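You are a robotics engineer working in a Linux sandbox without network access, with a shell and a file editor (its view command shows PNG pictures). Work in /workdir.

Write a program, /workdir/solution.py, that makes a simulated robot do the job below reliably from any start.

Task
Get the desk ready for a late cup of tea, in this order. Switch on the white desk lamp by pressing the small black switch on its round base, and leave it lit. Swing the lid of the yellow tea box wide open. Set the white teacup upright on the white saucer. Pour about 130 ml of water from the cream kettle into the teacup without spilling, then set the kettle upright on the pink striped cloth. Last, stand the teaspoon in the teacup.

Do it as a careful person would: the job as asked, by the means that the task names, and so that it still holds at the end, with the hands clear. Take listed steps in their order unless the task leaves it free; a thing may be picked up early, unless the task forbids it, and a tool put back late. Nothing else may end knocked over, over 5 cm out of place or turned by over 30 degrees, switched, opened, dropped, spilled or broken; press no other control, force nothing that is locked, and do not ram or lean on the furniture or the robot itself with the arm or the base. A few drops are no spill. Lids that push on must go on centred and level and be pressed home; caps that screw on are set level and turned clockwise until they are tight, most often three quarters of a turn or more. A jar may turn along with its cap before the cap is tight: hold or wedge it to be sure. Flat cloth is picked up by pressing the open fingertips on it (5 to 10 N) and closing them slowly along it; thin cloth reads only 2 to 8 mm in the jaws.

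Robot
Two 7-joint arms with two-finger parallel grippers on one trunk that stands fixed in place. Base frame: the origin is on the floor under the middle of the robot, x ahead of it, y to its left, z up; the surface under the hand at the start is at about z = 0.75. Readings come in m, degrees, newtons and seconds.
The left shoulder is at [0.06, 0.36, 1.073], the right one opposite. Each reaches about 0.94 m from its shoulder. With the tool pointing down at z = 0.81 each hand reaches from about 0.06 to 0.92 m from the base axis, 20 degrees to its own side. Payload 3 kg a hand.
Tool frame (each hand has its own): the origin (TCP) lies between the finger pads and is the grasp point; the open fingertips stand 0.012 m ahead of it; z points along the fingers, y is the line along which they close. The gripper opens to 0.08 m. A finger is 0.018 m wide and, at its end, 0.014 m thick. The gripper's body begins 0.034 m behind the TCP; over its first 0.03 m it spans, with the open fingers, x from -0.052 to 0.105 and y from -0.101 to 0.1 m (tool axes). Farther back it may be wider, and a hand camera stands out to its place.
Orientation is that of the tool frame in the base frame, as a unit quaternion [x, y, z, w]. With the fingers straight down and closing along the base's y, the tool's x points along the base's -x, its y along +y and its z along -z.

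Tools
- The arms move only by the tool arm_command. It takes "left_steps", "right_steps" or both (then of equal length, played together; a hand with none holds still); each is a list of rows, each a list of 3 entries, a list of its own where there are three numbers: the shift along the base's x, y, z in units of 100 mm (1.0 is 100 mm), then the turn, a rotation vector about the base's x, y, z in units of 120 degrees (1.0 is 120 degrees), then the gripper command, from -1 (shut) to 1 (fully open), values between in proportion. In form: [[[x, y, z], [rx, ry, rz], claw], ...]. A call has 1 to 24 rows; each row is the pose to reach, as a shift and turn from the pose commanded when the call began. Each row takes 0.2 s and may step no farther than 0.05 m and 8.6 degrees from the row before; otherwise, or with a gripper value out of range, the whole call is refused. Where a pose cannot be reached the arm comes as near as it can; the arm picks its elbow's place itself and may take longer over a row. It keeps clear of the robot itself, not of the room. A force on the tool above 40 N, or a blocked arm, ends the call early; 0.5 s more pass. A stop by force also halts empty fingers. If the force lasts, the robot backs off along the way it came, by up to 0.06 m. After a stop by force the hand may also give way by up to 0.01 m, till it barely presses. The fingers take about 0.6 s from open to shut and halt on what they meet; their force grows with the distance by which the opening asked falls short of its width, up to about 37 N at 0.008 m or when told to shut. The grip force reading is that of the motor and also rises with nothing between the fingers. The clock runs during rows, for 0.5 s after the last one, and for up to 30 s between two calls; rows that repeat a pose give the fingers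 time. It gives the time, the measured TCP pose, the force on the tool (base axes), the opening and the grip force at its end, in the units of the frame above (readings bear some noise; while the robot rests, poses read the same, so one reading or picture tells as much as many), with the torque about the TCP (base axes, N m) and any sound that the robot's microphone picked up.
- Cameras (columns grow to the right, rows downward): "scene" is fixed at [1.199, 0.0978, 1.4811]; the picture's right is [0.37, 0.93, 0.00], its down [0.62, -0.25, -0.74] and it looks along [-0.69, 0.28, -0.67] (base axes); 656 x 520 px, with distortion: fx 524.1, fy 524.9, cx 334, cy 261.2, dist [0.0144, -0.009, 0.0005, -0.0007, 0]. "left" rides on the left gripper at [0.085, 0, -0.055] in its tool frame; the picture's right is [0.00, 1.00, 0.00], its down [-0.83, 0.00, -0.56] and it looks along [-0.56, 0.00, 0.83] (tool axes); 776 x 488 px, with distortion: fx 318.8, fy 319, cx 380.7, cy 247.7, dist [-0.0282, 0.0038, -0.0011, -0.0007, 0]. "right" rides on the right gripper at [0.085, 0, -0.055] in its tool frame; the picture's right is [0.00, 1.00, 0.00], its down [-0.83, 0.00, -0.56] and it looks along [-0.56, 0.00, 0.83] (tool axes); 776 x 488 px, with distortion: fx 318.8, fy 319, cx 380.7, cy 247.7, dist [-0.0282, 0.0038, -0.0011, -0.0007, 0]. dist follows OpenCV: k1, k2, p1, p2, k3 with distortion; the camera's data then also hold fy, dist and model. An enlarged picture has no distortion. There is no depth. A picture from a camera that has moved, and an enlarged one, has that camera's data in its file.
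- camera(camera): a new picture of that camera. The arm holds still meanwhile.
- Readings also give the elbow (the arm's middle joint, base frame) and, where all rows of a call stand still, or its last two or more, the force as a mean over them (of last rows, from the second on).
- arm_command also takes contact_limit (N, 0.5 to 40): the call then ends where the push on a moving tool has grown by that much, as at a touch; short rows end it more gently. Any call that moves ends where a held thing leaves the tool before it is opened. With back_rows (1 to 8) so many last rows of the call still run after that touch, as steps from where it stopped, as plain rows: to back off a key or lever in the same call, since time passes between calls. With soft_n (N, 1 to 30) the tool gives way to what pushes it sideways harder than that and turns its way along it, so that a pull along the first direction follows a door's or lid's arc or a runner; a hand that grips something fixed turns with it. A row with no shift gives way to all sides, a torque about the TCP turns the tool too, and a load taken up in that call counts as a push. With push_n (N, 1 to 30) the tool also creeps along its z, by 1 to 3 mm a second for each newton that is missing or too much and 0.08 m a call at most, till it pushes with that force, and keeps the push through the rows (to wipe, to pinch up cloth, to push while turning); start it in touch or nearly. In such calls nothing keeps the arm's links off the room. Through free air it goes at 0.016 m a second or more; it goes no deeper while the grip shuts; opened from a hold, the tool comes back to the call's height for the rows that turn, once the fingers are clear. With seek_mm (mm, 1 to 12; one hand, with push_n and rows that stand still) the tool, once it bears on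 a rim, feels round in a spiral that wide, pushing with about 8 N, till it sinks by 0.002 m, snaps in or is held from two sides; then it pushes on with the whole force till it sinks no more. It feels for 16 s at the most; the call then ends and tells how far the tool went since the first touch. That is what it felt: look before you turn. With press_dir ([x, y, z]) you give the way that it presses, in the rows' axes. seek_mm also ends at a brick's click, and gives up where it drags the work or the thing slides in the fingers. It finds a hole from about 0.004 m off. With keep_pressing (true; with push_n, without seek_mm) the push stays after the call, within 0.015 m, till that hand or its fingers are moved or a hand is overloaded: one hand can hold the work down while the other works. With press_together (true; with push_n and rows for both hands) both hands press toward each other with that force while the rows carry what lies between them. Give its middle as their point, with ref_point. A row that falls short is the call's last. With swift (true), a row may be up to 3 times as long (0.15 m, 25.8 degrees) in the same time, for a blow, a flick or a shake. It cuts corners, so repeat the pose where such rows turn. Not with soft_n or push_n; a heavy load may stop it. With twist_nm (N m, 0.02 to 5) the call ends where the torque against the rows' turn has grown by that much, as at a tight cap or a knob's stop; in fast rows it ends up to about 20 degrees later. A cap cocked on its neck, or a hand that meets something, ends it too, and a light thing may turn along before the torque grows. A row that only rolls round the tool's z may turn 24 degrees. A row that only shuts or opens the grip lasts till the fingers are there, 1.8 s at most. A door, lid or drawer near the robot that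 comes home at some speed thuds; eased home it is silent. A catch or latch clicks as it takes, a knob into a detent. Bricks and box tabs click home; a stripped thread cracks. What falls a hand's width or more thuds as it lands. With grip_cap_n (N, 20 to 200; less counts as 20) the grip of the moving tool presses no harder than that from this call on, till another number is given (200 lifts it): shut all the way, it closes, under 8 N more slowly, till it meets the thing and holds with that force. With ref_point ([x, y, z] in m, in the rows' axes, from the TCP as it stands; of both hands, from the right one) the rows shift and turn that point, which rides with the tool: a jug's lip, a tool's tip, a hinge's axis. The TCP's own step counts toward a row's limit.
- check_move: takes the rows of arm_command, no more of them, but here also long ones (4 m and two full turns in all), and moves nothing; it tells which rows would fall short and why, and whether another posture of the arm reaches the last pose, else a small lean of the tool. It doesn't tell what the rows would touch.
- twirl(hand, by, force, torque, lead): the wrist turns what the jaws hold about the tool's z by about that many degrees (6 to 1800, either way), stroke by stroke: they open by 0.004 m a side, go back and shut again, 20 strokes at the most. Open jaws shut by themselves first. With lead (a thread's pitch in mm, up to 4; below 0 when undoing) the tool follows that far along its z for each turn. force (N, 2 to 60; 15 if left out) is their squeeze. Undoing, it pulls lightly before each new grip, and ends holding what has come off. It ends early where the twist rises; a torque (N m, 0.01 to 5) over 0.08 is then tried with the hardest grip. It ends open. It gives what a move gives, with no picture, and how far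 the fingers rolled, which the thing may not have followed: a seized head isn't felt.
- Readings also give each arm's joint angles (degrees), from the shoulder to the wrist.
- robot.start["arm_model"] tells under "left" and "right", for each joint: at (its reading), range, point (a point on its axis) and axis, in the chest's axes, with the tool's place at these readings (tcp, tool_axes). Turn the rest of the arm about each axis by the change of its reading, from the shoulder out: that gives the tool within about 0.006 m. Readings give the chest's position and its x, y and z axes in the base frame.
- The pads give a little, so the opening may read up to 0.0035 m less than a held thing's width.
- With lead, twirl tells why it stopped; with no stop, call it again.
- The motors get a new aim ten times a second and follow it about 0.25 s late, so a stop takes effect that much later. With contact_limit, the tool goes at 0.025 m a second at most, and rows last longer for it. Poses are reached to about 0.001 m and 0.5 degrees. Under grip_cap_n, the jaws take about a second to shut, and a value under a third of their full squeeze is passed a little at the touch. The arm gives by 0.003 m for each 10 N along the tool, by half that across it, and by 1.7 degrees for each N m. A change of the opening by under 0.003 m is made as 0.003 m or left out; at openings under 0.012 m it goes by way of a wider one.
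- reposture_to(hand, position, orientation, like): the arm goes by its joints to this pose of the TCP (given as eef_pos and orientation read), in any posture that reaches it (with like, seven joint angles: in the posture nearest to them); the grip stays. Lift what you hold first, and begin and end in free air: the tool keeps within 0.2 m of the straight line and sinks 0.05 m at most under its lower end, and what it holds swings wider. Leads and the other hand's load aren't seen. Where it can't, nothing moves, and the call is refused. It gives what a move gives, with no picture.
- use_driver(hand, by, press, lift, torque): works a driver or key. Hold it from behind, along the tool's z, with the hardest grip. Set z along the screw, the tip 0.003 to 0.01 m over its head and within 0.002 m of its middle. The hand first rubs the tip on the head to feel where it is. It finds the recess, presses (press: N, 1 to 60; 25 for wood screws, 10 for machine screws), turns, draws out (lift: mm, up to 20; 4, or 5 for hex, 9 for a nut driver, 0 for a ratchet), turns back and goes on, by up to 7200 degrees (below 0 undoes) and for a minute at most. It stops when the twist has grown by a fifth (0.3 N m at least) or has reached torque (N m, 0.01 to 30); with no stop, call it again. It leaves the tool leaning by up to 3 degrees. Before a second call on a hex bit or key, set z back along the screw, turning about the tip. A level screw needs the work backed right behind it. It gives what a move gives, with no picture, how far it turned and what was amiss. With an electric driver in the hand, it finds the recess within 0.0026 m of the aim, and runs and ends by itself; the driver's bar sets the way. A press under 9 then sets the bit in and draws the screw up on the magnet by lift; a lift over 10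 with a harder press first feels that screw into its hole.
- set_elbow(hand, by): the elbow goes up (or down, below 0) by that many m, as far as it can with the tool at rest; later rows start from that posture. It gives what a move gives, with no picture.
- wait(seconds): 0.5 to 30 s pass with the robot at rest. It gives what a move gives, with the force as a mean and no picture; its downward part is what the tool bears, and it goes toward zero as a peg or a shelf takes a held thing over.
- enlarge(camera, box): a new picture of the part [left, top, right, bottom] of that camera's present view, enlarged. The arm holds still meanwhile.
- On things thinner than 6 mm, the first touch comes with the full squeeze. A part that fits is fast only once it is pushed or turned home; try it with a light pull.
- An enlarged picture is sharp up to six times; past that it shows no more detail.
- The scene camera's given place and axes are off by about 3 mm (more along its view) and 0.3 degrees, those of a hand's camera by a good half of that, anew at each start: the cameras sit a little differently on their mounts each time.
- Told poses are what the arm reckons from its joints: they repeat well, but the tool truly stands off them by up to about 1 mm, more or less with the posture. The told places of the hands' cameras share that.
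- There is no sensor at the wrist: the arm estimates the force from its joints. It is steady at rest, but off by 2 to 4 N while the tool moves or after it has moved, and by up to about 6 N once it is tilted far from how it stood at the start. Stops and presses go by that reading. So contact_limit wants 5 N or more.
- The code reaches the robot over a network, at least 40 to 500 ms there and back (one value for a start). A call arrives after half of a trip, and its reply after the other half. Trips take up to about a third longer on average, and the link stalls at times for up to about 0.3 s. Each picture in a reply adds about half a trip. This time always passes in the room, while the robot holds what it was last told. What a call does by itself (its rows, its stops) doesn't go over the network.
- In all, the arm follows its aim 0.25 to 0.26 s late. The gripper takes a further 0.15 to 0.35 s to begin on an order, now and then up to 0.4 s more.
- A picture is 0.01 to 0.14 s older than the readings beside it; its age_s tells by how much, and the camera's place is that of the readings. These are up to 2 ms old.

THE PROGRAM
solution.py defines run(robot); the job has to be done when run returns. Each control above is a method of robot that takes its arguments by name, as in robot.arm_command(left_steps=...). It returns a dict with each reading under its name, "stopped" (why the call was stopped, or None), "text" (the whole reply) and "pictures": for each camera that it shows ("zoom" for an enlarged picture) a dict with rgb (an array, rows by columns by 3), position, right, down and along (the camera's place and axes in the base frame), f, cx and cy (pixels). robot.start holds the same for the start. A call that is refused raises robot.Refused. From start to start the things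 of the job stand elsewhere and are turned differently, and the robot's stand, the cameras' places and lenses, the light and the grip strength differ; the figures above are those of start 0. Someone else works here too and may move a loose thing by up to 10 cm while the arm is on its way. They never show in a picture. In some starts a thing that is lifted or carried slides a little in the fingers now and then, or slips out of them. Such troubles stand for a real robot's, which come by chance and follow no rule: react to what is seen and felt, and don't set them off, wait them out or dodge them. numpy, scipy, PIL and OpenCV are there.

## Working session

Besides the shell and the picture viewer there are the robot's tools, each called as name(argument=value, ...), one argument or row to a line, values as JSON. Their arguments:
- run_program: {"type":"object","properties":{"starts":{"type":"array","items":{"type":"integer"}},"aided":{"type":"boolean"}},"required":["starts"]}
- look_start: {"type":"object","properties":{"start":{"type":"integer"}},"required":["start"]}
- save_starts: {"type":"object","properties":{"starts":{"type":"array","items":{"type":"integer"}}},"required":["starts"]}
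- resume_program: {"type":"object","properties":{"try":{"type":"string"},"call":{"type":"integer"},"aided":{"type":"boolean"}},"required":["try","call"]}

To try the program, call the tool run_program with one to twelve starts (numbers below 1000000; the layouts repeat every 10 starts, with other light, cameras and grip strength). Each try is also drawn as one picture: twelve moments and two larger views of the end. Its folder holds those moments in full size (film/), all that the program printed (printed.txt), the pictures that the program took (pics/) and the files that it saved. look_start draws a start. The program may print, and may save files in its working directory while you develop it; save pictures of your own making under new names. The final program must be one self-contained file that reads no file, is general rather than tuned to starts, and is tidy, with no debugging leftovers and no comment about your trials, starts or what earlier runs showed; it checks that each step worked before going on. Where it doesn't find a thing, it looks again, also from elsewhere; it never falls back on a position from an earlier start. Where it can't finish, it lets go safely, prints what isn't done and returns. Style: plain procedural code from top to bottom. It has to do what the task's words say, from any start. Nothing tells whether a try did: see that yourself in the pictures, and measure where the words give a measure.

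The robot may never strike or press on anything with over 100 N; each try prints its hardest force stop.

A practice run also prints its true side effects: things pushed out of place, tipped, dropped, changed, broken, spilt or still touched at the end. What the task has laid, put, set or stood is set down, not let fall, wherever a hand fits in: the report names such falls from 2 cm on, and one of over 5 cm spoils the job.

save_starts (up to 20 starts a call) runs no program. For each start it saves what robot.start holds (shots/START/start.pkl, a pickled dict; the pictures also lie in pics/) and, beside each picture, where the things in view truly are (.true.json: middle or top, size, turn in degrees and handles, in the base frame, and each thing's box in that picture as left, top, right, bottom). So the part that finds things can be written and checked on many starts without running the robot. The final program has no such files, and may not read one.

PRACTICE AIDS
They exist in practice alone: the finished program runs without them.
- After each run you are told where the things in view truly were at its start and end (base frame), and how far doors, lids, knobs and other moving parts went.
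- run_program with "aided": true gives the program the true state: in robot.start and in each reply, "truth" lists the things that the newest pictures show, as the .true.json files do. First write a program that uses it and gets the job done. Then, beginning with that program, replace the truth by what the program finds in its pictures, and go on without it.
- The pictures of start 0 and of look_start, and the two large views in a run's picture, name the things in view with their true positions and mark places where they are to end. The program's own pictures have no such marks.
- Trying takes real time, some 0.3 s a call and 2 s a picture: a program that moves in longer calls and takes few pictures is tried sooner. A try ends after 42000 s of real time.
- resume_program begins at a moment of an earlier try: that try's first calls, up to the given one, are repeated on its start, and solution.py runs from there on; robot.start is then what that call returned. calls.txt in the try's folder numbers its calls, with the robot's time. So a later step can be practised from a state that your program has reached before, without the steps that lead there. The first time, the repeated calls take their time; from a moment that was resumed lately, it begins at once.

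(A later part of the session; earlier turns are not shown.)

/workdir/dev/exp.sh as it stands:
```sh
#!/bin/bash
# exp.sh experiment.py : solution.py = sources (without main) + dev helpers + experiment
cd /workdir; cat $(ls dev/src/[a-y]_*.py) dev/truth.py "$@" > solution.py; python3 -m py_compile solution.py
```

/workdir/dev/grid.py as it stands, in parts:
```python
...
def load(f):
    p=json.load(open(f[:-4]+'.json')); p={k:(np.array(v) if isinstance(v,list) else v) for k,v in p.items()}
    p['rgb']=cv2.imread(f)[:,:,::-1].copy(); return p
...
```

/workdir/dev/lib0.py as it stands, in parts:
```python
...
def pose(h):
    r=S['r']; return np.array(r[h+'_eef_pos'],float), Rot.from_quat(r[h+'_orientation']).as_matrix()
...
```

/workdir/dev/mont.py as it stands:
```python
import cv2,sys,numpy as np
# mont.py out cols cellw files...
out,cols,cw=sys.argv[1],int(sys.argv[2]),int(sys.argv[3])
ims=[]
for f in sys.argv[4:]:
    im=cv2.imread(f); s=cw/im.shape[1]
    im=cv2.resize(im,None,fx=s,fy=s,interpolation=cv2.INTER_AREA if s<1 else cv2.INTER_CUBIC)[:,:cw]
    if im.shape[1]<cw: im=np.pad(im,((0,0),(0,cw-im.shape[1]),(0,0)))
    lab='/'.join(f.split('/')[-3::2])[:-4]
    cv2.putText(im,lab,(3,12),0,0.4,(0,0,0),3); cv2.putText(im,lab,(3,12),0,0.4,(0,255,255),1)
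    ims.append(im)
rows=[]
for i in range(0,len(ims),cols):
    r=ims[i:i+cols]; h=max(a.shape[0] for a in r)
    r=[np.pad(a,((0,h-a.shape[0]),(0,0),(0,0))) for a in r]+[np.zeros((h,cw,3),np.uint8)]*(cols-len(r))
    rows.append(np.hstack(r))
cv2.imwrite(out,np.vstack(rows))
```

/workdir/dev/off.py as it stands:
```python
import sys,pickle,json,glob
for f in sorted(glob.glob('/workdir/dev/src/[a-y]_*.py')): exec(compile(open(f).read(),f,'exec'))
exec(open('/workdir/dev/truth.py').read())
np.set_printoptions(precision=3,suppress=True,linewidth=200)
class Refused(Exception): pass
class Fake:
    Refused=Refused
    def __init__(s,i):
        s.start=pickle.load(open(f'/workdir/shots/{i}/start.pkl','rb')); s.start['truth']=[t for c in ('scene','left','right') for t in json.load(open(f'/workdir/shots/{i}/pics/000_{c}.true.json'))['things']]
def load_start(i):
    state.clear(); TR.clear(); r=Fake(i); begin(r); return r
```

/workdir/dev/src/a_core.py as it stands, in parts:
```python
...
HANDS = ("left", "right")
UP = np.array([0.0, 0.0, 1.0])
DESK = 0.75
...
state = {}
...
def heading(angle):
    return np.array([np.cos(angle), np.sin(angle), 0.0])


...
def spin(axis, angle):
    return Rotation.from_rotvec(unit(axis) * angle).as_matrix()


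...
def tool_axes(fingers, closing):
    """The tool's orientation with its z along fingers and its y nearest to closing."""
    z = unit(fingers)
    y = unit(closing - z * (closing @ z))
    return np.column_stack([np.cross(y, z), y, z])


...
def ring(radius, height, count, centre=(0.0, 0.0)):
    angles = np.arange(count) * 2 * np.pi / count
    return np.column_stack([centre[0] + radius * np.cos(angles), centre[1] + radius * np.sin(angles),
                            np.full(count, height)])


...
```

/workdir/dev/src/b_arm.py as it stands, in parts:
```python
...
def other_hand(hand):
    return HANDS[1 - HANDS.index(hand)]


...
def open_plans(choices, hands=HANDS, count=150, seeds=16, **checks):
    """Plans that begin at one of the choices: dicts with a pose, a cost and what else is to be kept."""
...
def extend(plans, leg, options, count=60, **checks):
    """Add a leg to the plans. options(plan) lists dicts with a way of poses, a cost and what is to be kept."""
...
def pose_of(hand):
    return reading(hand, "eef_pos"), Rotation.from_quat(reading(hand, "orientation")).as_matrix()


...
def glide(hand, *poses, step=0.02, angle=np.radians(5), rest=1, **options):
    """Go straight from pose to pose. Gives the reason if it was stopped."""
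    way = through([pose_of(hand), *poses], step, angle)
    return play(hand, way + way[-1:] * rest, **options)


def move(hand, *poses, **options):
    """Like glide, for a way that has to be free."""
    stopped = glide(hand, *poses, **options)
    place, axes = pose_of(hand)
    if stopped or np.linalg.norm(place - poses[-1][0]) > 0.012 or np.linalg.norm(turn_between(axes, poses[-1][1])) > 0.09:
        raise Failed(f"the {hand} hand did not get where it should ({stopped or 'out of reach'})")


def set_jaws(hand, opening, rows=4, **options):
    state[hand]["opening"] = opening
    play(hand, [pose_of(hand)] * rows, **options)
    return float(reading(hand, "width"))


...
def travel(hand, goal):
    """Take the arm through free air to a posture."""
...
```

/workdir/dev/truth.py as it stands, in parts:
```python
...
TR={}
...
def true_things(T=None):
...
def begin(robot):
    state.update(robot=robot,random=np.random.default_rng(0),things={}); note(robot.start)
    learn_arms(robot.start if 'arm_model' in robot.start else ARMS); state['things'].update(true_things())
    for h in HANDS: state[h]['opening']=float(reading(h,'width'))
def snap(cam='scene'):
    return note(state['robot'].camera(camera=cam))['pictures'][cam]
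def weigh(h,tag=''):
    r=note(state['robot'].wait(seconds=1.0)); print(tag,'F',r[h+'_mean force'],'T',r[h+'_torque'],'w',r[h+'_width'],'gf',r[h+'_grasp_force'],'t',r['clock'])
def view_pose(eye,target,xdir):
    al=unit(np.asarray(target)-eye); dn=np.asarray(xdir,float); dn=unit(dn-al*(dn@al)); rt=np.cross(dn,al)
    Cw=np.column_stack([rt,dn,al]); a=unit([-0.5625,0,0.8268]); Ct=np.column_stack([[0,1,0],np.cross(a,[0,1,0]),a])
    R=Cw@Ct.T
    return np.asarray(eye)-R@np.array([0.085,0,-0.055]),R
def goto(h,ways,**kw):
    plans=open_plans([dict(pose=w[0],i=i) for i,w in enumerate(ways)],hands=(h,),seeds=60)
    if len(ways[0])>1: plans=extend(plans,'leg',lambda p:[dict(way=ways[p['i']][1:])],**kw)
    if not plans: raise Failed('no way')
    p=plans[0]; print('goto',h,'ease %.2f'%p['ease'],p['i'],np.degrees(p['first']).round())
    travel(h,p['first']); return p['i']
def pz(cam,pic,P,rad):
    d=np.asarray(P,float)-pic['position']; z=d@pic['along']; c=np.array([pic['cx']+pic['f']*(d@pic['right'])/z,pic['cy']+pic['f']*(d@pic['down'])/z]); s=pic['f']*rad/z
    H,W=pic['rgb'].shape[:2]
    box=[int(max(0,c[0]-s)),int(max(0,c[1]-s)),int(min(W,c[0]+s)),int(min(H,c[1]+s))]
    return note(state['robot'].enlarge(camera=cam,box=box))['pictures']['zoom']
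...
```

View /workdir/start0/pics/000_scene.png

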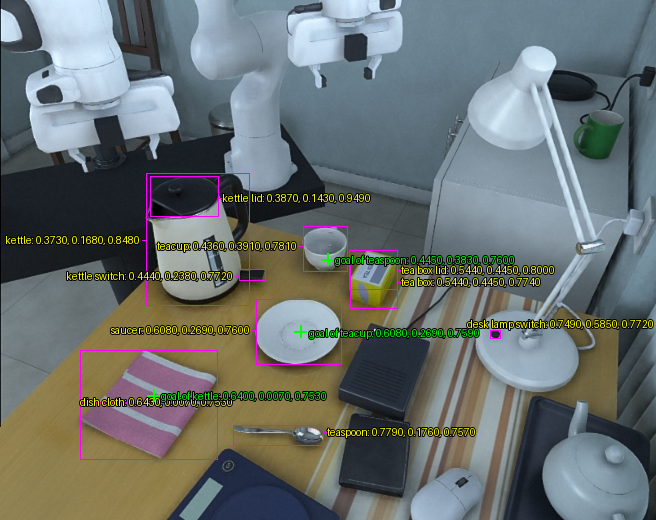

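```bash
cd /workdir && python3 dev/mont.py view/m.png 4 480 $(for i in 0 1 2 3 4 5 6 7 8 9 10 11; do echo shots/$i/pics/000_scene.png; done) && cat > /tmp/t.py <<'E'
exec(open('/workdir/dev/off.py').read())
for i in range(20):
    r=load_start(i); print(i,{k:(v[0].round(3).tolist(),int(np.degrees(v[1]))) for k,v in state['things'].items() if k in ('kettle','cup','saucer','cloth','spoon','box')})
print(TR['kettle'],TR['teacup'])
E
python3 /tmp/t.py; nproc
```

```text
0 {'kettle': ([0.389, 0.141], 121), 'cup': ([0.446, 0.383], 140), 'saucer': ([0.608, 0.269], -45), 'spoon': ([0.779, 0.176], 59), 'cloth': ([0.643, 0.007], 0), 'box': ([0.544, 0.445], -135)}
1 {'kettle': ([0.39, -0.369], 177), 'cup': ([0.411, -0.15], -86), 'saucer': ([0.57, -0.34], -90), 'spoon': ([0.616, -0.496], -9), 'cloth': ([0.41, -0.55], 0), 'box': ([0.65, -0.17], -180)}
2 {'kettle': ([0.36, -0.29], 0), 'cup': ([0.473, -0.108], 21), 'saucer': ([0.57, -0.29], -90), 'spoon': ([0.6, -0.44], 90), 'cloth': ([0.41, -0.5], 0), 'box': ([0.65, -0.12], -180)}
3 {'kettle': ([0.41, -0.34], 0), 'cup': ([0.328, -0.159], 69), 'saucer': ([0.62, -0.34], -90), 'spoon': ([0.618, -0.494], 32), 'cloth': ([0.46, -0.55], 0), 'box': ([0.7, -0.17], -180)}
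4 {'kettle': ([0.316, -0.3], 21), 'cup': ([0.374, -0.092], -161), 'saucer': ([0.57, -0.29], -90), 'spoon': ([0.615, -0.468], 6), 'cloth': ([0.41, -0.5], 0), 'box': ([0.65, -0.12], -180)}
5 {'kettle': ([0.46, 0.121], 45), 'cup': ([0.328, 0.206], -134), 'saucer': ([0.608, 0.269], -45), 'spoon': ([0.768, 0.191], 35), 'cloth': ([0.643, 0.007], 0), 'box': ([0.544, 0.446], -135)}
6 {'kettle': ([0.36, -0.29], 0), 'cup': ([0.463, -0.087], -145), 'saucer': ([0.57, -0.29], -90), 'spoon': ([0.615, -0.45], -21), 'cloth': ([0.41, -0.5], 0), 'box': ([0.65, -0.12], -180)}
7 {'kettle': ([0.353, -0.333], 179), 'cup': ([0.391, -0.102], -133), 'saucer': ([0.593, -0.262], -180), 'spoon': ([0.568, -0.475], 168), 'cloth': ([0.41, -0.5], 0), 'box': ([0.65, -0.12], -180)}
8 {'kettle': ([0.333, -0.137], 80), 'cup': ([0.503, -0.038], 2), 'saucer': ([0.57, -0.24], -90), 'spoon': ([0.604, -0.439], 170), 'cloth': ([0.41, -0.45], 0), 'box': ([0.65, -0.07], -180)}
9 {'kettle': ([0.36, -0.29], 0), 'cup': ([0.391, -0.116], -96), 'saucer': ([0.57, -0.29], -90), 'spoon': ([0.59, -0.411], -5), 'cloth': ([0.41, -0.5], 0), 'box': ([0.65, -0.12], -180)}
10 {'kettle': ([0.389, 0.141], 121), 'cup': ([0.446, 0.383], 140), 'saucer': ([0.608, 0.269], -45), 'spoon': ([0.778, 0.176], 59), 'cloth': ([0.643, 0.007], 0), 'box': ([0.544, 0.446], -135)}
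11 {'kettle': ([0.39, -0.369], 177), 'cup': ([0.411, -0.15], -86), 'saucer': ([0.57, -0.34], -90), 'spoon': ([0.616, -0.496], -8), 'cloth': ([0.41, -0.55], 0), 'box': ([0.65, -0.17], -180)}
12 {'kettle': ([0.36, -0.29], 0), 'cup': ([0.473, -0.108], 21), 'saucer': ([0.57, -0.29], -90), 'spoon': ([0.6, -0.44], 90), 'cloth': ([0.41, -0.5], 0), 'box': ([0.65, -0.12], -180)}
13 {'kettle': ([0.41, -0.34], 0), 'cup': ([0.328, -0.159], 69), 'saucer': ([0.62, -0.34], -90), 'spoon': ([0.618, -0.494], 32), 'cloth': ([0.46, -0.55], 0), 'box': ([0.7, -0.17], -180)}
14 {'kettle': ([0.316, -0.3], 21), 'cup': ([0.374, -0.092], -161), 'saucer': ([0.57, -0.29], -90), 'spoon': ([0.615, -0.468], 6), 'cloth': ([0.41, -0.5], 0), 'box': ([0.65, -0.12], -180)}
15 {'kettle': ([0.46, 0.12], 45), 'cup': ([0.328, 0.206], -134), 'saucer': ([0.608, 0.269], -45), 'spoon': ([0.768, 0.191], 35), 'cloth': ([0.643, 0.007], 0), 'box': ([0.545, 0.446], -135)}
16 {'kettle': ([0.36, -0.29], 0), 'cup': ([0.463, -0.087], -145), 'saucer': ([0.57, -0.29], -90), 'spoon': ([0.615, -0.45], -21), 'cloth': ([0.41, -0.5], 0), 'box': ([0.65, -0.12], -180)}
17 {'kettle': ([0.353, -0.333], 179), 'cup': ([0.391, -0.102], -133), 'saucer': ([0.593, -0.262], -180), 'spoon': ([0.568, -0.475], 168), 'cloth': ([0.41, -0.5], 0), 'box': ([0.65, -0.12], -180)}
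18 {'kettle': ([0.333, -0.137], 80), 'cup': ([0.503, -0.038], 2), 'saucer': ([0.57, -0.24], -90), 'spoon': ([0.604, -0.439], 170), 'cloth': ([0.41, -0.45], 0), 'box': ([0.65, -0.07], -180)}
19 {'kettle': ([0.36, -0.29], 0), 'cup': ([0.391, -0.116], -96), 'saucer': ([0.57, -0.29], -90), 'spoon': ([0.59, -0.411], -5), 'cloth': ([0.41, -0.5], 0), 'box': ([0.65, -0.12], -180)}
{'name': 'kettle', 'centre': [0.391, -0.29, 0.848], 'size': [0.219, 0.156, 0.196], 'yaw': 0.0, 'tilt': 0, 'foot_top_z': [0.75, 0.946], 'handles': [[0.485, -0.29, 0.863]], 'box': [393, 8, 594, 274]} {'name': 'teacup', 'centre': [0.39, -0.129, 0.781], 'size': [0.112, 0.086, 0.062], 'yaw': -96.0, 'tilt': 0, 'foot_top_z': [0.75, 0.812], 'handles': [[0.384, -0.181, 0.79]], 'box': [587, 99, 661, 180]}
2
```

View /workdir/view/m.png

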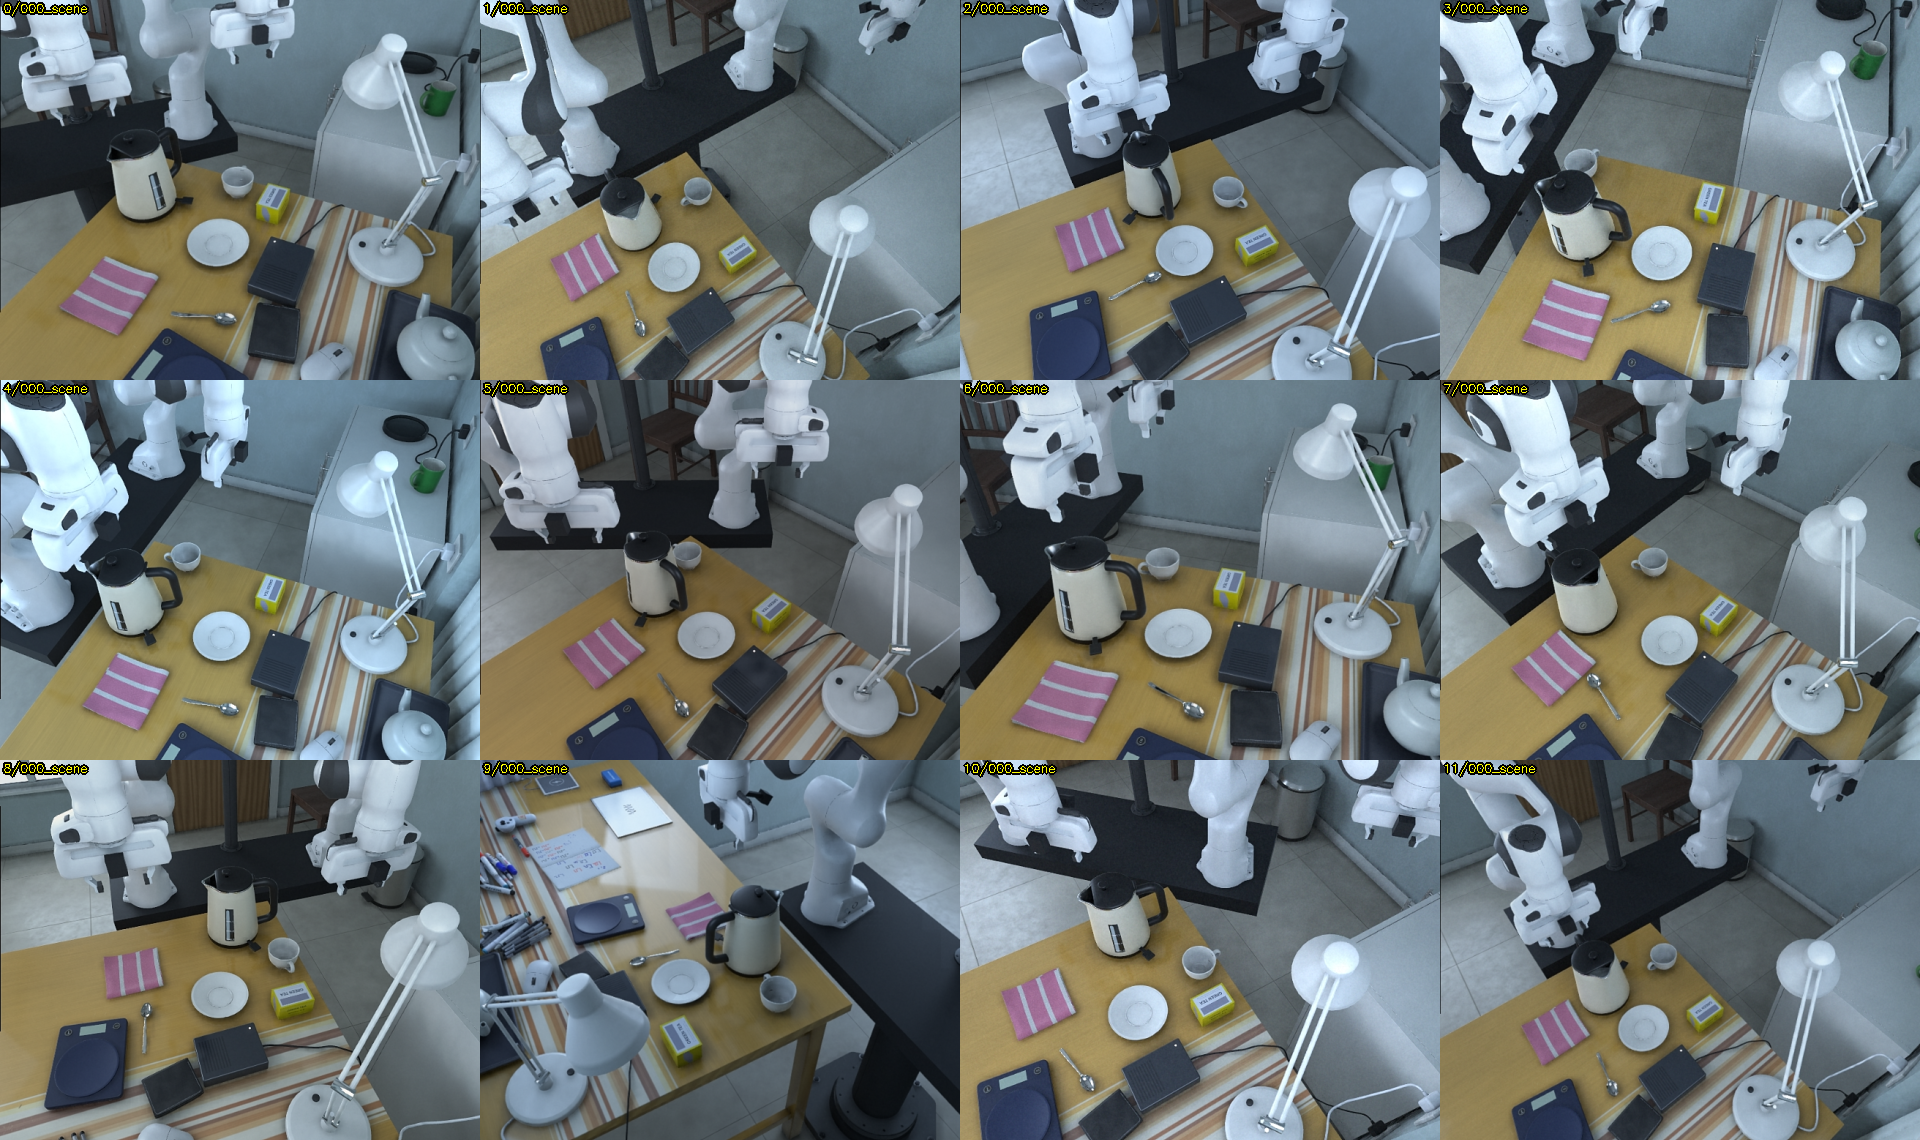

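```bash
cd /workdir && cat runs/013_start0/printed.txt; ls runs/013_start0/pics; cat runs/011_start0/printed.txt; cat shots/0/pics/000_scene.true.json | python3 -c "
import json,sys
for t in json.load(sys.stdin)['things']: print(t)"
```

```text
goto right ease 1.00 0 [  7. -49. -27. 152. -21.  74.  -6.]
goto left ease 1.00 10 [  -5.    3.    3.  149.   -2.   31. -101.]
at cup [0.436, 0.391, 0.781] 140.0 0 [0.75, 0.812] {}
0.005
 F [-3.72, 0.54, 6.32] T [-0.08, 0.32, 0.07] w 0.005 gf 37.6 t 14.9
shut cup [0.437, 0.39, 0.781] 141.0 2 [0.748, 0.815] {}
 F [-0.64, 0.1, -2.52] T [-0.19, -0.1, -0.02] w 0.0047 gf 37.2 t 18.3
up cup [0.44, 0.39, 0.813] 141.0 6 [0.775, 0.852] {}
over cup [0.601, 0.276, 0.816] 141.0 5 [0.778, 0.853] {}
stopped in row 4 (left hand): the force on the tool changed by as much as was asked; the commanded pose now lies on the row's line, as far along as the tool got
[ 0.16275671 -0.11341101  0.0116    ]
 F [-1.25, -0.05, 1.41] T [-0.15, -0.19, -0.04] w 0.0047 gf 37.0 t 27.2
down cup [0.602, 0.277, 0.788] 141.0 5 [0.751, 0.825] {}
done cup [0.605, 0.276, 0.787] 141.0 0 [0.756, 0.818] {}
{'name': 'saucer', 'centre': [0.608, 0.269, 0.76], 'size': [0.15, 0.148, 0.02], 'yaw': -45.0, 'tilt': 0, 'foot_top_z': [0.75, 0.77]}
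000_left.json
000_left.png
000_right.json
000_right.png
000_scene.json
000_scene.png
008_scene.json
008_scene.png
011_scene.json
011_scene.png
014_scene.json
014_scene.png
015_left.json
015_left.png
017_scene.json
017_scene.png
018_left.json
018_left.png
022_scene.json
022_scene.png
025_scene.json
025_scene.png
goto right score 1.17 way 0 [ 26. -58. -41. 150. -34.  82.   7.] gap 0.101 lim 24
   got [-1.1  0.9  0.7 -0.   0.8 -0.6 -1. ]
[[-0.58778525  0.         -0.80901699]
 [ 0.80901699  0.         -0.58778525]
 [ 0.         -1.          0.        ]]
goto left score 0.88 way 0 [-13.  29.   9. 122.  33. 113. -71.] gap 0.020 lim 40
   got [-0.5  0.   0.6  0.  -0.3 -0.   0.3]
at F [-1.29, 2.01, -1.54] T [-0.14, 0.3, 0.56] w 0.05 gf 0.1 t 11.9
      kettle [0.373, 0.168, 0.848] 121.0 tilt 0 [0.75, 0.946] [[0.325, 0.248, 0.863]]
shut F [-0.61, 2.65, -1.55] T [-0.36, 0.12, 0.52] w 0.0256 gf 37.1 t 16.3
None
0.01 F [-0.17, 0.95, -15.92] T [0.56, 0.74, 0.44] w 0.0259 gf 37.2 t 19.4
      kettle [0.369, 0.173, 0.856] 121.0 tilt 5 [0.75, 0.962] [[0.322, 0.252, 0.878]]
None
0.025 F [-0.74, 0.48, -16.31] T [0.6, 0.8, 0.46] w 0.0263 gf 36.8 t 22.7
      kettle [0.368, 0.172, 0.87] 121.0 tilt 5 [0.762, 0.978] [[0.321, 0.251, 0.893]]
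None
0.05 F [-1.67, 0.84, -15.62] T [0.57, 0.64, 0.36] w 0.0266 gf 36.7 t 26.4
      kettle [0.368, 0.175, 0.894] 121.0 tilt 6 [0.784, 1.004] [[0.321, 0.253, 0.919]]
None
0.08 F [-0.32, 1.3, -15.3] T [0.64, 0.62, 0.55] w 0.0266 gf 36.9 t 30.2
      kettle [0.368, 0.174, 0.924] 121.0 tilt 6 [0.814, 1.034] [[0.321, 0.252, 0.949]]
None
15 F [-0.94, 0.17, -14.96] T [0.25, 0.39, 0.57] w 0.0266 gf 36.8 t 34.5
      kettle [0.356, 0.194, 0.913] 121.0 tilt 21 [0.783, 1.044] [[0.314, 0.264, 0.961]]
None
30 F [-0.97, 0.76, -15.4] T [-0.11, 0.21, 0.45] w 0.0259 gf 37.0 t 39.6
      kettle [0.343, 0.214, 0.909] 121.0 tilt 34 [0.766, 1.052] [[0.308, 0.274, 0.974]]
None
40 F [-0.74, 0.43, -15.52] T [-0.35, 0.11, 0.36] w 0.0259 gf 36.5 t 43.4
      kettle [0.336, 0.228, 0.91] 122.0 tilt 44 [0.764, 1.057] [[0.306, 0.277, 0.986]]
None
15 F [-2.38, 0.6, -15.03] T [0.3, 0.4, 0.46] w 0.0259 gf 37.0 t 48.7
      kettle [0.358, 0.192, 0.913] 121.0 tilt 19 [0.785, 1.042] [[0.315, 0.264, 0.958]]
None
0 F [-2.18, 1.5, -14.4] T [0.84, 0.57, 0.56] w 0.0266 gf 37.3 t 53.0
      kettle [0.366, 0.176, 0.922] 121.0 tilt 9 [0.808, 1.035] [[0.32, 0.253, 0.95]]
None
-15 F [-0.86, 1.21, -14.73] T [0.76, 0.54, 0.5] w 0.0292 gf 36.9 t 57.2
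      kettle [0.369, 0.168, 0.926] 119.0 tilt 6 [0.816, 1.035] [[0.324, 0.249, 0.951]]
{'name': 'desk lamp switch', 'centre': [0.749, 0.585, 0.772], 'handles': [[0.749, 0.585, 0.775]], 'moves': 'slides', 'axis': [0.0, 0.0, -1.0], 'now': -0.0, 'shut_open': [0.0, 0.002], 'box': [490, 330, 500, 338]}
{'name': 'tea box lid', 'centre': [0.544, 0.445, 0.8], 'handles': [[0.523, 0.424, 0.8]], 'moves': 'turns', 'axis': [-0.71, 0.71, 0.0], 'pivot': [0.566, 0.467, 0.8], 'now': -0.0, 'shut_open': [0.0, 115.0], 'box': [349, 250, 397, 289]}
{'name': 'teacup', 'centre': [0.436, 0.391, 0.781], 'size': [0.112, 0.086, 0.062], 'yaw': 140.0, 'tilt': 0, 'foot_top_z': [0.75, 0.812], 'handles': [[0.396, 0.425, 0.79]], 'box': [303, 226, 347, 271]}
{'name': 'saucer', 'centre': [0.608, 0.269, 0.76], 'size': [0.15, 0.148, 0.02], 'yaw': -45.0, 'tilt': 0, 'foot_top_z': [0.75, 0.77], 'box': [256, 299, 341, 364]}
{'name': 'kettle', 'centre': [0.373, 0.168, 0.848], 'size': [0.219, 0.156, 0.196], 'yaw': 121.0, 'tilt': 0, 'foot_top_z': [0.75, 0.946], 'handles': [[0.325, 0.248, 0.863]], 'box': [146, 173, 249, 305]}
{'name': 'dish cloth', 'centre': [0.643, 0.007, 0.753], 'corners': [[0.751, 0.007, 0.752], [0.645, 0.111, 0.751], [0.535, 0.008, 0.751], [0.644, -0.097, 0.751]], 'top_z': 0.765, 'own_corners': [[0.535, 0.008, 0.751], [0.539, 0.002, 0.753], [0.542, 0.006, 0.754], [0.543, 0.011, 0.756]], 'lies_open': 0.27, 'box': [80, 350, 217, 459]}
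{'name': 'teaspoon', 'centre': [0.779, 0.176, 0.757], 'size': [0.14, 0.029, 0.014], 'yaw': 59.0, 'tilt': 0, 'foot_top_z': [0.75, 0.764], 'handles': [[0.769, 0.159, 0.757]], 'box': [233, 425, 323, 445]}
{'name': 'kettle lid', 'centre': [0.387, 0.143, 0.949], 'handles': [[0.396, 0.13, 0.972]], 'moves': 'turns', 'axis': [-0.86, -0.52, 0.0], 'pivot': [0.358, 0.193, 0.949], 'now': -0.0, 'shut_open': [0.0, 82.0], 'box': [150, 176, 218, 216]}
{'name': 'kettle switch', 'centre': [0.444, 0.238, 0.772], 'handles': [[0.446, 0.243, 0.776]], 'moves': 'turns', 'axis': [-0.87, 0.49, 0.0], 'pivot': [0.425, 0.204, 0.772], 'now': -0.0, 'shut_open': [0.0, 14.0], 'box': [239, 269, 265, 280]}
{'name': 'tea box', 'centre': [0.544, 0.445, 0.774], 'size': [0.092, 0.06, 0.049], 'yaw': -45.0, 'tilt': 0, 'foot_top_z': [0.75, 0.799], 'box': [350, 259, 397, 308]}
```

```bash
cd /workdir && cat > dev/k0.py <<'E'

# ---- kettle geometry (dev)
SPOUT=np.array([-0.079,0,0.196]); TOE=np.array([-0.078,0,0.0]); CARRY=np.radians(35)
KETTLE_BALLS=np.array([[*p,0.011] for p in ring(0.068,0.01,22)]+[[*p,0.012] for p in ring(0.05,0.19,12)]
    +[[0,0,0.072,0.073],[0,0,0.105,0.07],[0,0,0.14,0.066],[-0.068,0,0.188,0.011],[-0.015,0,0.216,0.013],[0.053,-0.092,0.02,0.02]]
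    +[[0.127,0,z,0.015] for z in (0.05,0.08,0.11,0.14,0.17)]+[[0.1,0,0.04,0.014]])
def kettle_at(place,point,yaw,tilt):
    axes=spin(UP,yaw)@spin([0,1,0],-tilt)
    return place-axes@point,axes
def joined(outer,inner): return outer[0]+outer[1]@inner[0],outer[1]@inner[1]
def inverse(pose): return -pose[1].T@pose[0],pose[1].T
def held_balls(balls,grip):
    return np.column_stack([(balls[:,:3]-grip[0])@grip[1],balls[:,3]])
def backed(pose,d): return pose[0]-pose[1][:,2]*d,pose[1]
def kettle_grips():
    bar=np.array([np.cos(np.radians(5)),0,np.sin(np.radians(5))]); out=[]
    for side in (1,-1):
        for outward,skew in ((1,8),(-1,25)):
            fingers=side*np.array([0,1.0,0])*np.cos(np.radians(skew))-bar*np.sin(np.radians(skew))
            axes=tool_axes(fingers,np.cross(fingers,outward*bar))
            out.append(dict(grip=(np.array([0.093,0,0.181])-0.002*fingers,axes),cost=0.3*(outward<0),tag=(side,outward)))
    return out
def pour_pose(cup,yaw,tilt,low=0.02):
    return kettle_at(np.r_[cup,DESK]+heading(yaw)*0.018+UP*max(0.196*np.cos(tilt)+low,0.09),SPOUT,yaw,tilt)
def plan_kettle(hands=HANDS):
    place,yaw=state['things']['kettle']; cup=state['things']['cup'][0]; cloth=state['things']['cloth'][0]
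    home=kettle_at(np.r_[place,DESK],np.zeros(3),yaw,0); toe=home[0]+home[1]@TOE
    load=lambda p:held_balls(KETTLE_BALLS,p['grip'])
    plans=open_plans([dict(g,pose=backed(joined(home,g['grip']),0.06)) for g in kettle_grips()],hands=hands,seeds=60,opening=0.05,alone=True,touching=('kettle',))
    print('open',len(plans))
    plans=extend(plans,'in',lambda p:[dict(way=[joined(home,p['grip'])])],touching=('kettle',),opening=0.05,alone=True); print('in',len(plans))
    plans=extend(plans,'rock',lambda p:[dict(way=[joined(kettle_at(toe,TOE,yaw,t),p['grip']) for t in np.linspace(0,CARRY,6)[1:]]+[joined(kettle_at(toe+UP*0.085,TOE,yaw,CARRY),p['grip'])])],gone=('kettle',),floor=None,opening=0.026,alone=True); print('rock',len(plans))
    def carry(grip,a,b,ya,turn):
        return [joined(kettle_at(a+(b-a)*s,TOE,ya+turn*s,CARRY),grip) for s in np.linspace(0,1,7)[1:]]
    def over(p):
        out=[]
        for turn in np.radians(np.arange(-200,201,20)):
            k=pour_pose(cup,yaw+turn,CARRY,0.085)
            out.append(dict(way=carry(p['grip'],toe+UP*0.085,k[0]+k[1]@TOE,yaw,turn),pour_yaw=yaw+turn,pour_toe=k[0]+k[1]@TOE,cost=0.05*abs(turn)))
        return out
    plans=extend(plans,'over',over,count=120,gone=('kettle',),load=load,opening=0.026,alone=True); print('over',len(plans))
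    plans=extend(plans,'pour',lambda p:[dict(way=[joined(pour_pose(cup,p['pour_yaw'],t,0.045),p['grip']) for t in np.radians([35,45,55,65,78,55,35])]+[p['pose']])],gone=('kettle',),load=load,floor=None,opening=0.026,alone=True); print('pour',len(plans))
    def rest(p):
        out=[]
        for turn in np.radians(np.arange(-150,151,25)):
            y=p['pour_yaw']+turn; t=np.r_[cloth,DESK+0.008]-heading(y)*0.078
            out.append(dict(way=carry(p['grip'],p['pour_toe'],t+UP*0.077,p['pour_yaw'],turn),rest_yaw=y,rest_toe=t,cost=0.05*abs(turn)))
        return out
    plans=extend(plans,'rest',rest,gone=('kettle',),load=load,opening=0.026,alone=True); print('rest',len(plans))
    plans=extend(plans,'land',lambda p:[dict(way=[joined(kettle_at(p['rest_toe'],TOE,p['rest_yaw'],t),p['grip']) for t in np.linspace(CARRY,0,6)])],gone=('kettle',),load=load,floor=None,opening=0.026,alone=True); print('land',len(plans))
    plans=extend(plans,'out',lambda p:[dict(way=[backed(p['pose'],0.06)])],gone=('kettle',),opening=0.05,alone=True); print('out',len(plans))
    for p in plans[:3]: print(p['hand'],p['tag'],'ease %.2f cost %.2f'%(p['ease'],p['cost']),np.degrees([yaw,p['pour_yaw'],p['rest_yaw']]).round(),np.degrees(p['first']).round())
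    return plans
E
cat > /tmp/t.py <<'E'
exec(open('/workdir/dev/off.py').read()); exec(open('/workdir/dev/k0.py').read())
for i in range(10):
    r=load_start(i); print('==',i); state['things']['cup']=state['things']['saucer']; state['lid open']=True
    t=time.time(); plan_kettle(); print(time.time()-t)
E
python3 /tmp/t.py | tr '\n' ' ' | sed 's/==/\n==/g; s/left/\n   left/g; s/right/\n   right/g'
```

```text
== 0 open 50 in 50 rock 38 over 80 pour 60 rest 60 land 51 out 51 
   left (1, 1) ease 0.76 cost 0.26 [121. 181. 181.] [ -9.  27.   3. 124.  36. 112. -68.] 
   left (1, 1) ease 0.76 cost 0.26 [121. 181. 181.] [-12.  28.   6. 124.  35. 112. -67.] 
   left (1, 1) ease 0.76 cost 0.27 [121. 181. 181.] [  5.  28. -11. 123.  38. 116. -72.] 1.4141416549682617 
== 1 open 71 in 45 rock 42 over 120 pour 60 rest 60 land 40 out 36 
   right (1, 1) ease 0.68 cost 0.23 [177. 177. 152.] [  3.  18.  48. 151. -48. 110.  82.] 
   right (1, 1) ease 0.68 cost 0.23 [177. 177. 152.] [  1.  18.  49. 151. -48. 111.  82.] 
   right (1, 1) ease 0.66 cost 0.22 [177. 177. 152.] [ 15.  14.  37. 152. -46. 107.  79.] 1.9277973175048828 
== 2 open 94 in 60 rock 54 over 120 pour 60 rest 60 land 53 out 50 
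   right (-1, 1) ease 0.76 cost 0.36 [   0. -120. -120.] [  29.   34.   13.  113.  -50.  118. -105.] 
   right (-1, 1) ease 0.76 cost 0.36 [   0. -120. -120.] [  26.   35.   16.  113.  -50.  119. -104.] 
   right (-1, 1) ease 0.76 cost 0.36 [   0. -120. -120.] [  34.   34.    7.  113.  -48.  116. -106.] 2.079038381576538 
== 3 open 84 in 60 rock 54 over 120 pour 60 rest 60 land 57 out 45 
   right (-1, 1) ease 0.76 cost 0.39 [   0. -140. -140.] [  21.   35.   13.  111.  -57.  116. -109.] 
   right (-1, 1) ease 0.76 cost 0.39 [   0. -140. -140.] [  31.   35.    3.  112.  -54.  112. -111.] 
   right (-1, 1) ease 0.76 cost 0.39 [   0. -140. -140.] [   7.   39.   30.  110.  -63.  123. -105.] 2.345341920852661 
== 4 open 83 in 60 rock 54 over 120 pour 60 rest 60 land 45 out 41 
   right (1, 1) ease 0.76 cost 0.36 [ 21. -39.  11.] [  8.  31. -28. 123.  51. 119.  98.] 
   right (1, 1) ease 0.76 cost 0.37 [ 21. -39.  11.] [ 16.  34. -36. 122.  53. 123.  95.] 
   right (1, 1) ease 0.76 cost 0.37 [ 21. -39.  36.] [ -7.  28. -12. 124.  48. 114. 102.] 2.39640474319458 
== 5 open 33 in 33 rock 19 over 79 pour 41 rest 60 land 38 out 36 
   left (-1, -1) ease 0.61 cost 0.65 [45.  5.  5.] [  1.  14. -12. 148.  99.  88. -76.] 
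   left (-1, -1) ease 0.61 cost 0.64 [45.  5.  5.] [ -5.  13.  -6. 148.  99.  86. -76.] 
   left (-1, -1) ease 0.64 cost 0.67 [45.  5.  5.] [ 17.  15. -27. 148. 101.  91. -75.] 1.0682182312011719 
== 6 open 94 in 60 rock 54 over 120 pour 60 rest 60 land 55 out 50 
   right (-1, 1) ease 0.76 cost 0.35 [   0. -120. -120.] [  29.   34.   13.  113.  -50.  118. -105.] 
   right (-1, 1) ease 0.76 cost 0.35 [   0. -120. -120.] [  26.   35.   16.  113.  -50.  119. -104.] 
   right (-1, 1) ease 0.76 cost 0.36 [   0. -120. -120.] [ 12.  39.  32. 111. -55. 126. -99.] 2.1042394638061523 
== 7 open 62 in 26 rock 21 over 107 pour 60 rest 60 land 40 out 37 
   right (1, 1) ease 0.66 cost 0.22 [179. 179. 154.] [ 11.  18.  48. 151. -41. 111.  85.] 
   right (1, 1) ease 0.65 cost 0.21 [179. 179. 154.] [ 16.  17.  44. 151. -40. 110.  83.] 
   right (1, 1) ease 0.63 cost 0.21 [179. 179. 154.] [ 32.  13.  29. 151. -38. 106.  80.] 1.4219777584075928 
== 8 open 91 in 60 rock 50 over 120 pour 60 rest 60 land 39 out 38 
   right (1, 1) ease 0.76 cost 0.32 [ 80. 140. 140.] [ 48.  52. -29.  86.  47. 138.  98.] 
   left (1, 1) ease 0.76 cost 0.33 [ 80. 140. 165.] [ 28.  58.   8.  70.  40. 130. -48.] 
   left (1, 1) ease 0.76 cost 0.33 [ 80. 140. 165.] [ 27.  58.  10.  70.  39. 129. -47.] 1.7320775985717773 
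== 9 open 93 in 60 rock 54 over 120 pour 60 rest 60 land 55 out 50 
   right (-1, 1) ease 0.76 cost 0.36 [   0. -120. -120.] [  29.   34.   13.  113.  -50.  118. -105.] 
   right (-1, 1) ease 0.76 cost 0.36 [   0. -120. -120.] [  26.   35.   16.  113.  -50.  119. -104.] 
   right (-1, 1) ease 0.76 cost 0.36 [   0. -120. -120.] [ 12.  39.  32. 112. -55. 126. -99.] 2.099602699279785 
```

```bash
cd /workdir && cat > dev/e10.py <<'E'
def ct(tag=''):
    snap('scene'); t=TR['teacup']; print(tag,'cup',t['centre'],t['yaw'],t['tilt'],t['foot_top_z'],{k:v for k,v in t.items() if k not in('centre','yaw','tilt','foot_top_z','name','size','handles','box')})
def kt(tag=''):
    t=TR['kettle']; print(tag,'      kettle',{k:v for k,v in t.items() if k not in('name','size','box')})
def cup_on_saucer():
    c,yaw=state['things']['cup']; c=np.r_[c,DESK]; s=np.r_[state['things']['saucer'][0],DESK]
    ch=[]
    for a in np.radians(np.arange(60,301,30))+yaw:
      for sg in (1,-1):
        r=heading(a); R=tool_axes(-UP-0.15*r,r*sg); o=r*0.0405+UP*0.053
        ch.append(dict(pose=(c+o+UP*0.07,R),w=[(c+o,R),(c+o+UP*0.04,R),(s+o+UP*0.04,R),(s+o+UP*0.006,R),(s+o+UP*0.08,R)]))
    plans=extend(open_plans(ch,opening=0.03),'leg',lambda p:[dict(way=p['w'])],touching=('cup','saucer'),floor=None,opening=0.03)
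    p=plans[0]; h=p['hand']; w=p['w']; set_jaws(h,0.03); travel(h,p['first'])
    move(h,w[0],step=0.01); ct('at'); print(set_jaws(h,0)); weigh(h); ct('shut')
    move(h,w[1],step=0.01); weigh(h); ct('up')
    move(h,w[2],step=0.015)
    move(h,(w[3][0]+UP*0.01,w[3][1]),step=0.01)
    print(glide(h,(w[3][0]-UP*0.006,w[3][1]),step=0.002,contact_limit=6)); print(pose_of(h)[0]-w[3][0]); ct('down')
    set_jaws(h,0.03); move(h,w[4]); ct('done'); state['things'].update(true_things())
def park(h):
    goto(h,[[(np.array([0.3,0.5 if h=='left' else -0.5,1.15]),tool_axes(-UP,np.array([0,1.0,0])))]])
def run(robot):
    begin(robot); cup_on_saucer()
    p=plan_kettle()[0]; h=p['hand']; o=other_hand(h); cup=state['things']['cup'][0]; C=np.r_[cup,DESK+0.05]
    set_jaws(h,0.05); travel(h,p['first']); move(h,p['in'][0],step=0.01); set_jaws(h,0); weigh(h,'shut')
    move(h,*p['rock'],step=0.01,angle=0.03); weigh(h,'lifted'); snap(); kt()
    state['carried']='kettle'; state[h]['load']=held_balls(KETTLE_BALLS,p['grip'])
    move(h,*p['over'],step=0.012,angle=0.05); weigh(h,'over'); snap(); kt()
    y=p['pour_yaw']; side=np.sign(p['pose'][1][:,2]@heading(y+np.pi/2))
    ch=[]
    for az in (90,110,130,150):
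        for d,el in ((0.22,40),(0.27,40),(0.22,50)):
            eye=C+d*(heading(y+side*np.radians(az))*np.cos(np.radians(el))+UP*np.sin(np.radians(el)))
            for dn in (UP,-UP,heading(y),-heading(y)): ch.append(dict(pose=view_pose(eye,C+UP*0.03,dn),cost=0.002*(az-90)))
    v=open_plans(ch,hands=(o,))[0]; print(v['ease'],v['pose']); travel(o,v['first'])
    print('PLAN',h,repr(y),repr(p['grip']),p['tag'])
    for t in (40,45,48):
        move(h,joined(pour_pose(cup,y,np.radians(t),0.03),p['grip']),step=0.005,angle=0.02); weigh(h,t); pic=snap(o); kt(); pz(o,pic,C+UP*0.04,0.08)
E
dev/exp.sh dev/k0.py dev/e10.py
```

```text
(no output)
```

run_program(
  starts=[2],
  aided=true,
)

```text
start 2: the program crashed; ended at 30 s after 18 calls; force stops 0; side effects: none; picture: runs/014_start2/film.png
truly, at the start (base frame, m): desk lamp switch middle [0.893, -0.166, 0.772], slid to -0.0 (shut 0.0, open 0.002); tea box lid middle [0.649, -0.12, 0.8], turned to -0.0 degrees (shut 0.0, open 115.0); teacup middle [0.485, -0.103, 0.781], turned 21.0 degrees; saucer middle [0.57, -0.29, 0.76], turned -90.0 degrees; kettle middle [0.391, -0.29, 0.848], turned 0.0 degrees; dish cloth middle [0.41, -0.5, 0.753], its own corners [[0.334, -0.423, 0.751], [0.333, -0.43, 0.753], [0.337, -0.429, 0.754], [0.341, -0.426, 0.756]], 27% lying open; teaspoon middle [0.6, -0.44, 0.757], turned 90.0 degrees; kettle lid middle [0.363, -0.289, 0.949], turned to -0.0 degrees (shut 0.0, open 82.0); kettle switch middle [0.415, -0.387, 0.772], turned to -0.0 degrees (shut 0.0, open 14.0); scale power key middle [0.588, -0.554, 0.766], slid to -0.0 (shut 0.0, open 0.002); tea box middle [0.65, -0.12, 0.774], turned -90.0 degrees
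truly, at the end (base frame, m): desk lamp switch middle [0.893, -0.166, 0.772], slid to -0.0 (shut 0.0, open 0.002); tea box lid middle [0.649, -0.12, 0.8], turned to -0.0 degrees (shut 0.0, open 115.0); teacup middle [0.581, -0.286, 0.787], turned 18.0 degrees; saucer middle [0.57, -0.29, 0.76], turned -90.0 degrees; kettle middle [0.391, -0.29, 0.848], turned 0.0 degrees; dish cloth middle [0.41, -0.5, 0.753], its own corners [[0.334, -0.423, 0.751], [0.333, -0.43, 0.753], [0.337, -0.429, 0.754], [0.341, -0.426, 0.756]], 27% lying open; teaspoon middle [0.6, -0.44, 0.757], turned 90.0 degrees; kettle lid middle [0.363, -0.289, 0.949], turned to -0.0 degrees (shut 0.0, open 82.0); tea box middle [0.65, -0.12, 0.774], turned -90.0 degrees; game console middle [0.74, -0.31, 0.767], turned -90.0 degrees; kettle switch middle [0.415, -0.387, 0.772], turned to -0.0 degrees (shut 0.0, open 14.0); wallet middle [0.775, -0.45, 0.759], turned -78.0 degrees; scale power key middle [0.588, -0.554, 0.766], slid to -0.0 (shut 0.0, open 0.002); desk lamp middle [0.89, -0.081, 0.978], turned -145.0 degrees; desk scale middle [0.656, -0.62, 0.759], turned -98.0 degrees; computer mouse middle [0.885, -0.48, 0.769], turned -28.0 degrees
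truly, parts that move: desk lamp switch slides from 0 (shut) to 2 (open) mm: -0 at the start, -0 to -0 on the way, -0 at the end; tea box lid turns from 0 (shut) to 115 (open) degrees: -0 at the start, -0 to -0 on the way, -0 at the end; kettle lid turns from 0 (shut) to 82 (open) degrees: -0 at the start, -0 to -0 on the way, -0 at the end; kettle switch turns from 0 (shut) to 14 (open) degrees: -0 at the start, -0 to -0 on the way, -0 at the end; scale power key slides from 0 (shut) to 2 (open) mm: -0 at the start, -0 to -0 on the way, -0 at the end
at cup [0.485, -0.103, 0.781] 21.0 0 [0.75, 0.812] {}
0.0032
 F [0.68, -0.49, -0.01] T [0.02, 0.09, 0.1] w 0.0032 gf 37.6 t 10.5
shut cup [0.483, -0.104, 0.781] 18.0 0 [0.75, 0.813] {}
 F [0.54, -2.14, -4.23] T [0.25, 0.11, -0.04] w 0.0032 gf 37.8 t 14.3
up cup [0.484, -0.103, 0.822] 19.0 0 [0.79, 0.853] {}
stopped in row 8 (left hand): the force on the tool changed by as much as was asked; the commanded pose now lies on the row's line, as far along as the tool got
[-3.55958341e-05 -5.01377794e-04 -5.00000000e-04]
down cup [0.581, -0.286, 0.787] 18.0 0 [0.756, 0.819] {}
done cup [0.581, -0.286, 0.787] 18.0 0 [0.756, 0.818] {}
open 94
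in 60
rock 58
over 120
pour 58
rest 60
land 59
out 56
right (-1, 1) ease 0.76 cost 0.30 [ 0. 20. -5.] [  41.   33.    0.  113.  -46.  114. -108.]
right (-1, 1) ease 0.76 cost 0.31 [ 0. 20. -5.] [  22.   35.   20.  112.  -51.  121. -103.]
right (-1, 1) ease 0.76 cost 0.31 [ 0. 20. -5.] [  49.   34.   -9.  114.  -44.  111. -111.]
Traceback (most recent call last):
  File "solution.py", line 630, in run
    set_jaws(h,0.05); travel(h,p['first']); move(h,p['in'][0],step=0.01); set_jaws(h,0); weigh(h,'shut')
                      ~~~~~~^^^^^^^^^^^^^^
  File "solution.py", line 463, in travel
    raise Failed(f"no free way for the {hand} arm")
<run_path>.Failed: no free way for the right arm
```

```bash
cd /workdir && sed -i "s/    begin(robot); cup_on_saucer()/    begin(robot); park(cup_on_saucer())/; s/ct('done'); state\['things'\].update(true_things())/ct('done'); state['things'].update(true_things()); return h/" dev/e10.py && dev/exp.sh dev/k0.py dev/e10.py
```

```text
(no output)
```

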